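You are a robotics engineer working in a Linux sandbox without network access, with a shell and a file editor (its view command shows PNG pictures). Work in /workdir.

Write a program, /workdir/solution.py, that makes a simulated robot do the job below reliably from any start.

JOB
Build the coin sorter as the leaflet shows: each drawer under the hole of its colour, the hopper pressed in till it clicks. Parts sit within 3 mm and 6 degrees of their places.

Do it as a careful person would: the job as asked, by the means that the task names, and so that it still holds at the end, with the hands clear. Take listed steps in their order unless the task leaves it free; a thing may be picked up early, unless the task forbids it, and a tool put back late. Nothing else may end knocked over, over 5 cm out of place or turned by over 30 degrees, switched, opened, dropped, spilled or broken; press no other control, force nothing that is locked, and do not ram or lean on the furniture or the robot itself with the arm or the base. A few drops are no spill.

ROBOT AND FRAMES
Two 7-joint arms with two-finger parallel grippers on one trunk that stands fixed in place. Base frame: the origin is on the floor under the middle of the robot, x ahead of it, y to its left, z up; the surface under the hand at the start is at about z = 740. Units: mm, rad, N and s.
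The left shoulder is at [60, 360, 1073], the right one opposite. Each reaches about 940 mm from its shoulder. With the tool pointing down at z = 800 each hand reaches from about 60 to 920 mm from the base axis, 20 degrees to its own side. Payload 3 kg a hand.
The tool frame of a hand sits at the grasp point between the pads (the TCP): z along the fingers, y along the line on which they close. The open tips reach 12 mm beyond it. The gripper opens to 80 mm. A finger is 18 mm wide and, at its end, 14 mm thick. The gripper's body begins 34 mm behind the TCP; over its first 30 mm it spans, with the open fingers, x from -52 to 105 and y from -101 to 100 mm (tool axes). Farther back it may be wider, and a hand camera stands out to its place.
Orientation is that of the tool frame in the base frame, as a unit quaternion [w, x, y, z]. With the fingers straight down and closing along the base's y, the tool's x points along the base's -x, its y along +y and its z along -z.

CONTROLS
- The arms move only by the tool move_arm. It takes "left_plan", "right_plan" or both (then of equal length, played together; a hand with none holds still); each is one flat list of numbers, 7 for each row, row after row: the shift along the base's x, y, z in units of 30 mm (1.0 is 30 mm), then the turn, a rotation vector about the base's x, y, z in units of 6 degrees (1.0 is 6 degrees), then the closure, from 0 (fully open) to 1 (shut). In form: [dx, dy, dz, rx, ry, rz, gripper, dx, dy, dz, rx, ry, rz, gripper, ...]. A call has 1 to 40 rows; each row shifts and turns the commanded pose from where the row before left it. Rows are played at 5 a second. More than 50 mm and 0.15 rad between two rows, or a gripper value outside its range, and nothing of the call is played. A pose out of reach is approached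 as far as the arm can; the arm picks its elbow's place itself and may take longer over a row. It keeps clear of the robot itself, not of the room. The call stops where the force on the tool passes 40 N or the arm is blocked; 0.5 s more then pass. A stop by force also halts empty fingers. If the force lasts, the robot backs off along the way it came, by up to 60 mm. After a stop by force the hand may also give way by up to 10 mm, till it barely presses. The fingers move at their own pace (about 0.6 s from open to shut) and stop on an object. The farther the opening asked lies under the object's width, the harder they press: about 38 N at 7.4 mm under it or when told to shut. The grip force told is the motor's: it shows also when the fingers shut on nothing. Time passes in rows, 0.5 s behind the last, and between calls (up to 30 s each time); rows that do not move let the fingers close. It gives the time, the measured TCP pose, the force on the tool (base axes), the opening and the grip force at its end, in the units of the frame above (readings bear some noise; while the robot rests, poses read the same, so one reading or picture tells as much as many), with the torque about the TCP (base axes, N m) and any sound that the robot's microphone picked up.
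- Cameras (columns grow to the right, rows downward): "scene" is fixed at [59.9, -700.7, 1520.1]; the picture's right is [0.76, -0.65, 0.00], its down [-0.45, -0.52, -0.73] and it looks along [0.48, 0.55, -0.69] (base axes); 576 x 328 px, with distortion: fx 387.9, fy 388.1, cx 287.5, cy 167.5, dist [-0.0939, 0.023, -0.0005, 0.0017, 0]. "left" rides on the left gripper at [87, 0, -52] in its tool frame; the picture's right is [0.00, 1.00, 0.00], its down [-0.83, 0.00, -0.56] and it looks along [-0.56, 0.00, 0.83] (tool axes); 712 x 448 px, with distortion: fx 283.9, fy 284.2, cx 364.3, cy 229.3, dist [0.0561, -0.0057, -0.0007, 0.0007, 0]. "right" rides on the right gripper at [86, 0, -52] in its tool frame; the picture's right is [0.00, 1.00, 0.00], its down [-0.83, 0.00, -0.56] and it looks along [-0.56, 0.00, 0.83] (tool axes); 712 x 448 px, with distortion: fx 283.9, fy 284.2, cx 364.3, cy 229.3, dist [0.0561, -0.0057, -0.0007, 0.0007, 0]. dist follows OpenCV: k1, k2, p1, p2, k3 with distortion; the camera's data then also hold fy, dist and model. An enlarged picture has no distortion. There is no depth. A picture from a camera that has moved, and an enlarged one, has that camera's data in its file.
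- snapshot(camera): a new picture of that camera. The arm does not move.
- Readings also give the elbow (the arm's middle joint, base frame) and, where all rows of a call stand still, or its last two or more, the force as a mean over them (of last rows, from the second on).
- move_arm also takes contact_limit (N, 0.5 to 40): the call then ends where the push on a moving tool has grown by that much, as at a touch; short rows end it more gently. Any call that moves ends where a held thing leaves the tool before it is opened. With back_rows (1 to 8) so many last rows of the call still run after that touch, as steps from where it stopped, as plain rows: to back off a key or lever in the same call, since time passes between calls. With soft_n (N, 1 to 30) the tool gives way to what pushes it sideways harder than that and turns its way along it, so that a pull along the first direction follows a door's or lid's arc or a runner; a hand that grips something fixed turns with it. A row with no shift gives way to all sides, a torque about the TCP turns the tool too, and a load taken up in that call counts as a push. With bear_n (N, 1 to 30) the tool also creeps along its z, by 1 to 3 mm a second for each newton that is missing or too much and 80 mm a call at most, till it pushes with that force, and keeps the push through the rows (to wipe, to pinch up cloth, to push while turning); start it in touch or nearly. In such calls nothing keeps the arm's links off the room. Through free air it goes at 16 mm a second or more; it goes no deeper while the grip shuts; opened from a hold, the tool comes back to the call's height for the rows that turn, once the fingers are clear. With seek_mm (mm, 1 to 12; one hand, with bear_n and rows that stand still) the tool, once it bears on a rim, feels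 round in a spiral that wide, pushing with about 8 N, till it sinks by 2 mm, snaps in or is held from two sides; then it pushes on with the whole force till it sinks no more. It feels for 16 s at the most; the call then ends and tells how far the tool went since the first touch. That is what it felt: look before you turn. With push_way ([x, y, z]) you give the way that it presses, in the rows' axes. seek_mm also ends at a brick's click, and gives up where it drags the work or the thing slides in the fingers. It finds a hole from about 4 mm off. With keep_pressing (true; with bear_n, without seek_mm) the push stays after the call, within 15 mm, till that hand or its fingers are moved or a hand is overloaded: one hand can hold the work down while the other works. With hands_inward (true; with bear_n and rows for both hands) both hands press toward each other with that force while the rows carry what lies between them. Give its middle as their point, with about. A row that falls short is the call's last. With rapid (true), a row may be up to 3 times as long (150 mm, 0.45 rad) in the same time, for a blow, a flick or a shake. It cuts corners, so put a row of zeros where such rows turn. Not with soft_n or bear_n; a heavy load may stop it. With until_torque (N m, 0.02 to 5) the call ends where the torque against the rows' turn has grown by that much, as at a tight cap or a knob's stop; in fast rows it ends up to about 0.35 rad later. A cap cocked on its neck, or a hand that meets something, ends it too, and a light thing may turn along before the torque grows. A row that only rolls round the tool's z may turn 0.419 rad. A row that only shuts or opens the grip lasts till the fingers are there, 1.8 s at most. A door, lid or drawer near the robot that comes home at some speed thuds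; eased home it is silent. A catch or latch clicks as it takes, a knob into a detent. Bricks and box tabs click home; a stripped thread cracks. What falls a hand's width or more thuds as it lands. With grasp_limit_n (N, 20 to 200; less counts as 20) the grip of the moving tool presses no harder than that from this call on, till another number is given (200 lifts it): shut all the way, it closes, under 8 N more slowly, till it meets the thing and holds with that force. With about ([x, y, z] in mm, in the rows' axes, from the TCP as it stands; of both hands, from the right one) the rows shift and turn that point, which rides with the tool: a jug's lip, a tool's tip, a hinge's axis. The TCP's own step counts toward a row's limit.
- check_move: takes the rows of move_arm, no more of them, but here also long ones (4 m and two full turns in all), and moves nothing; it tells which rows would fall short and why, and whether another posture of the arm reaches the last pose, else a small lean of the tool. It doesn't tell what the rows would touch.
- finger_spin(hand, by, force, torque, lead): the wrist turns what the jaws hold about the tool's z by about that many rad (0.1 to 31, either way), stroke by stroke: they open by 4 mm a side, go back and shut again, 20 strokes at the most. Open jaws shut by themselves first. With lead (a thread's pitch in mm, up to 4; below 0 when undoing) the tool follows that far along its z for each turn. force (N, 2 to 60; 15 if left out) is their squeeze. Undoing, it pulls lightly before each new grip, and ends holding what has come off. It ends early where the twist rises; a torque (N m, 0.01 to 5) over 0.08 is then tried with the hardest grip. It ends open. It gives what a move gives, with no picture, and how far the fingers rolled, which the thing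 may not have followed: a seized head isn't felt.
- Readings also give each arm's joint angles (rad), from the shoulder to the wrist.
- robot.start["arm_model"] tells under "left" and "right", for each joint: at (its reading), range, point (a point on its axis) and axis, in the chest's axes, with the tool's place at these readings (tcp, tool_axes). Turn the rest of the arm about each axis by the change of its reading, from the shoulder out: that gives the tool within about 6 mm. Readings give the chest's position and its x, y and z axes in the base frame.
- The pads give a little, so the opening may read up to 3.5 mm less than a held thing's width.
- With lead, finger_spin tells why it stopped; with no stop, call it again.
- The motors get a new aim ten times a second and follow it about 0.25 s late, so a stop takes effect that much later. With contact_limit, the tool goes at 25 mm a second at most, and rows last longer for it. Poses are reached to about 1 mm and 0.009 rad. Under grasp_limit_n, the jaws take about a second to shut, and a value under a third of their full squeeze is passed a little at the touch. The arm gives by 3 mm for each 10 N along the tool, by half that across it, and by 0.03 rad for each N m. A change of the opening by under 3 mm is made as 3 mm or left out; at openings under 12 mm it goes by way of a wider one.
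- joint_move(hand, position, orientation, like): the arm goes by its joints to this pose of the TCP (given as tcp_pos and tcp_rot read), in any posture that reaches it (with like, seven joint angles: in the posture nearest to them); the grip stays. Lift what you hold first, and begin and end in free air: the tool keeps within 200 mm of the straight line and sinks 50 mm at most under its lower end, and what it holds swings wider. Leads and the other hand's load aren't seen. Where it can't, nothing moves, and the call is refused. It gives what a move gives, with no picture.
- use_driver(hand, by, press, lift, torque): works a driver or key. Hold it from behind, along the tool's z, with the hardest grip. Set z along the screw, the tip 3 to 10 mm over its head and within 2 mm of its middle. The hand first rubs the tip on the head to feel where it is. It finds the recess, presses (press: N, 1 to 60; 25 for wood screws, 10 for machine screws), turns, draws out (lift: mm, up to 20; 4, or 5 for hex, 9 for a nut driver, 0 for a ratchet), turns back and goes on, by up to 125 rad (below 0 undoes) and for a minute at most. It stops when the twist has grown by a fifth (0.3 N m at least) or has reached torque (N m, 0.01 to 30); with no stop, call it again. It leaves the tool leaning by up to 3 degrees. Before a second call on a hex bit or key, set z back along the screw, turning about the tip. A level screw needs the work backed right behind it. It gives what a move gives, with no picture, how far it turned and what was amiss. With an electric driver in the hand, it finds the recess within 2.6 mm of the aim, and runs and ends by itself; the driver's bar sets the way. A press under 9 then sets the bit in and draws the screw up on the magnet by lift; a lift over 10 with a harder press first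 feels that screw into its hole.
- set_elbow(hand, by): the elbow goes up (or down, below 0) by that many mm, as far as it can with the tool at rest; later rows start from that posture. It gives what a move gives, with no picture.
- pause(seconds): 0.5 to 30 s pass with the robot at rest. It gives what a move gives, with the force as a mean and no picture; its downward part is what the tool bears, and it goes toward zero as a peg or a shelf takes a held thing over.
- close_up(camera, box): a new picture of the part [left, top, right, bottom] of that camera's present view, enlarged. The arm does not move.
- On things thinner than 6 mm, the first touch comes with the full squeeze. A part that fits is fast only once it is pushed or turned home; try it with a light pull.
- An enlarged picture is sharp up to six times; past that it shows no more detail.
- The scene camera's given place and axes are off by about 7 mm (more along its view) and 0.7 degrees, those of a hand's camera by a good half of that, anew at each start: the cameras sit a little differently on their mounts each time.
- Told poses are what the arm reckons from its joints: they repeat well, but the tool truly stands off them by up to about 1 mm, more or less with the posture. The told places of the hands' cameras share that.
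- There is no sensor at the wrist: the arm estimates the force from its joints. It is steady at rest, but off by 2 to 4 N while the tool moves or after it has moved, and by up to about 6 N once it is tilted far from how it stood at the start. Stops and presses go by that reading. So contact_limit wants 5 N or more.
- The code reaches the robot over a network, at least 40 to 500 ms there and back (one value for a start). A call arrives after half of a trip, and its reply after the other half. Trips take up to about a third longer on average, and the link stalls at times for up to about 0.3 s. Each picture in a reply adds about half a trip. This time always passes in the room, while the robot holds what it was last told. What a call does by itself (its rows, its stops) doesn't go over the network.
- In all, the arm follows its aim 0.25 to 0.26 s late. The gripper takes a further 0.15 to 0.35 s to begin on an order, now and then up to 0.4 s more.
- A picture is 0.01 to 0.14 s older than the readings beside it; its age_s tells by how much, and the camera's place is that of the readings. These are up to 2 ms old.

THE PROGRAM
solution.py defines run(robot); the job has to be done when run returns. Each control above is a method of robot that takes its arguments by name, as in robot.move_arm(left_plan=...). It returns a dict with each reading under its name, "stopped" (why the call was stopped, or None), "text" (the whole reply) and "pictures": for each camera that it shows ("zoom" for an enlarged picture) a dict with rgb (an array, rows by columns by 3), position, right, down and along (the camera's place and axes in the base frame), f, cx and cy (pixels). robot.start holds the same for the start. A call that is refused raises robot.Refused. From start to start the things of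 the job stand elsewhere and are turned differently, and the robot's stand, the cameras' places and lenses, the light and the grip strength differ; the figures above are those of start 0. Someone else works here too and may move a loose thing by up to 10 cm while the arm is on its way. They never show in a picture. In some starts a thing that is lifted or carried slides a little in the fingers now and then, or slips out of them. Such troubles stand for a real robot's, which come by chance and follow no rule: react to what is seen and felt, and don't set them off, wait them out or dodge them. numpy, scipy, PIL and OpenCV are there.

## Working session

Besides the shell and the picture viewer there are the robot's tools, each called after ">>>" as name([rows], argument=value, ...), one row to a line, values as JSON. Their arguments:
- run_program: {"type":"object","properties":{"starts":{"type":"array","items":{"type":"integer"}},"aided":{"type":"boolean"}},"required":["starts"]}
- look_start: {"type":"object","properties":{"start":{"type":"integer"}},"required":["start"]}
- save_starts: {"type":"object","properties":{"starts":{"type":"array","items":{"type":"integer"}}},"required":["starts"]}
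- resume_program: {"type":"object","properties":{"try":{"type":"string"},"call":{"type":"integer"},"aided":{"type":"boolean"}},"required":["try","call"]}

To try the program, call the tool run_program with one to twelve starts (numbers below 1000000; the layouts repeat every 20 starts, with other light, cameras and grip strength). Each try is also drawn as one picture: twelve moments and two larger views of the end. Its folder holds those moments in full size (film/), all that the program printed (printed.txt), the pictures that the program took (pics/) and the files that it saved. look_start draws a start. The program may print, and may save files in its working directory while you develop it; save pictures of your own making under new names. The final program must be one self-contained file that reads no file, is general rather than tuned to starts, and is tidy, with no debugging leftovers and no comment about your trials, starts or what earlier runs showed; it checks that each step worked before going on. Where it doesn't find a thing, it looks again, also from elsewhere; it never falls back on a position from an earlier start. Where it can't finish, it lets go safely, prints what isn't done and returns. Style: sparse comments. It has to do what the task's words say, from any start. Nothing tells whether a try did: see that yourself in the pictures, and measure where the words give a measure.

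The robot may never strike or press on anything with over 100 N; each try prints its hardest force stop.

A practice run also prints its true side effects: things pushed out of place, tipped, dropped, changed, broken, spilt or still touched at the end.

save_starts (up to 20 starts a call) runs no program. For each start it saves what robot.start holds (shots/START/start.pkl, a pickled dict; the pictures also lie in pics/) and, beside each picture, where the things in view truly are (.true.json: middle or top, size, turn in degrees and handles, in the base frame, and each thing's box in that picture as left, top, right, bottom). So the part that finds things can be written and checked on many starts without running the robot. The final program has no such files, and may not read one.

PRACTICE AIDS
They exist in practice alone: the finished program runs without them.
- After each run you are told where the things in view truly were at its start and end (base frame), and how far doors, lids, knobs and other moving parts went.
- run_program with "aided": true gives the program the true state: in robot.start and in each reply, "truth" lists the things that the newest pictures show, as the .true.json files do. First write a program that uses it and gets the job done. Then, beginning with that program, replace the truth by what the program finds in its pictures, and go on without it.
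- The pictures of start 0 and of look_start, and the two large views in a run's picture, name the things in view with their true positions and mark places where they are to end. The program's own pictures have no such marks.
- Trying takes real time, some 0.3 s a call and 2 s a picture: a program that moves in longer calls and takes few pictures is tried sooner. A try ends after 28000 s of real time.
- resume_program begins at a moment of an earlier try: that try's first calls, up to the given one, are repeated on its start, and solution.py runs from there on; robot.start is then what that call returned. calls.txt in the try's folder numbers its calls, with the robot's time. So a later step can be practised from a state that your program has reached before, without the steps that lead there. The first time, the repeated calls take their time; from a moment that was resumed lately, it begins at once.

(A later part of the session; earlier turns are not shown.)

```bash
cd /workdir; sed -n 1,24p solution.py; echo ...; sed -n 1532,1545p solution.py; echo ...; sed -n 1865,1917p solution.py; echo; grep -niE "trial|earlier run|start [0-9]|debug|todo|layout" solution.py; for s in 341 343 344 345 346 347 349 350 352 357; do echo "$s: $(wc -c < runs/050_start$s/printed.txt) bytes printed, $(wc -l < runs/050_start$s/calls.txt) calls"; done
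```

```text
"""Build the coin sorter: dividers, ramp, pane, drawers, lid, hopper.

Lengths are mm, angles degrees, poses 4x4 matrices. The case frame has its origin on
the middle of the case's floor, x toward the back wall and y toward the green bay.
"""
import itertools
from collections import Counter, namedtuple
from contextlib import suppress
from functools import cache

import cv2
import numpy as np
from scipy.optimize import least_squares
from scipy.spatial.transform import Rotation


class Trouble(Exception):
    """A step did not work out."""


class Slipped(Exception):
    """A part has left the fingers."""


...
        away = next((shift for shift in shifts if is_free(arm.bulk(), arm.pose, self.obstacles(), shift, 0.5)), shifts[0])
        arm.move(away @ arm.pose, 60)

    def free_spots(self, part, needed=NOTHING, briefly=False):
        """Poses on the mat, nearest first, where a part can be taken up again; in front of the case only briefly."""
        reserved = NOTHING if briefly else [self.case @ box((-150, 0), (-115, 115), (MAT, 100))]
        obstacles = np.vstack([self.things(part), self.case @ BOARD[2:], needed])
        here = inv(self.case) @ self.poses.get(part, self.case)
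        places = sorted(grid(range(-185 if part in LOOSE else -113, -40, 24), range(-336, 337, 24), MAT + part.foot), key=lambda p: norm(p - here[:3, 3]))
        for place in places:
            for turn in part.turns:
                T = self.case @ at(*place) @ rz(turn)
                on_mat = np.abs(put(inv(self.case @ BOARD[0]), corners(T @ part.boxes))[:, :2]).max() < 1
                hand = T @ part.grasps[0].pose @ hand_boxes(part.grasps[0].opening)
...
        if not self.inspect(arm, part):
            raise Trouble(f"the {part.name} is not in its seat")

    def empty_hands(self):
        for arm in (self.left, self.right):
            if arm.held:
                try:
                    arm.rest()
                    with suppress(Trouble):
                        self.park(self.other(arm))
                    self.unload(arm)
                except Slipped:
                    self.lose(arm.held, arm.held_pose())
                    arm.held = None
                    arm.move(at(z=40) @ arm.pose, 60)

    def install(self, part):
        """Put one part in, beginning anew after each mishap."""
        reasons = []
        for _ in range(9):
            try:
                self.mount(part)
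                self.missed.clear()
                return self.seated.append(part)
            except (Trouble, Slipped, self.robot.Refused) as mishap:
                reasons.append(str(mishap))
                self.empty_hands()
                if not isinstance(mishap, Slipped) and reasons.count(reasons[-1]) == PATIENCE:
                    break
                with suppress(Trouble):
                    self.check_case()
        raise Trouble(reasons[-1])

    def next_drawer(self):
        """The drawer that is nearest to the case among those that can go straight in."""
        rest = [drawer for drawer in DRAWERS if drawer not in self.seated]
        known = sorted((drawer for drawer in rest if drawer in self.poses), key=lambda d: -(inv(self.case) @ self.poses[d])[0, 3])
        return next((drawer for drawer in known if self.direct(drawer)), (known or rest)[0])
def run(robot):
    builder = Builder(robot)
    try:
        builder.prepare()
        for part in ORDER:
            builder.install(builder.next_drawer() if part in DRAWERS else part)
    except (Trouble, Slipped, robot.Refused) as reason:
        rest = ", ".join(part.name for part in ORDER if part not in builder.seated)
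        print(f"Stopped, because {reason}. Not in place: {rest}.")
    with suppress(Trouble, Slipped, robot.Refused):
        builder.empty_hands()
    for arm in (builder.left, builder.right, builder.left):
        with suppress(Trouble, Slipped, robot.Refused):
            builder.park(arm)


341: 0 bytes printed, 542 calls
343: 0 bytes printed, 579 calls
344: 0 bytes printed, 540 calls
345: 0 bytes printed, 542 calls
346: 0 bytes printed, 573 calls
347: 0 bytes printed, 855 calls
349: 0 bytes printed, 617 calls
350: 0 bytes printed, 612 calls
352: 0 bytes printed, 792 calls
357: 0 bytes printed, 512 calls
```

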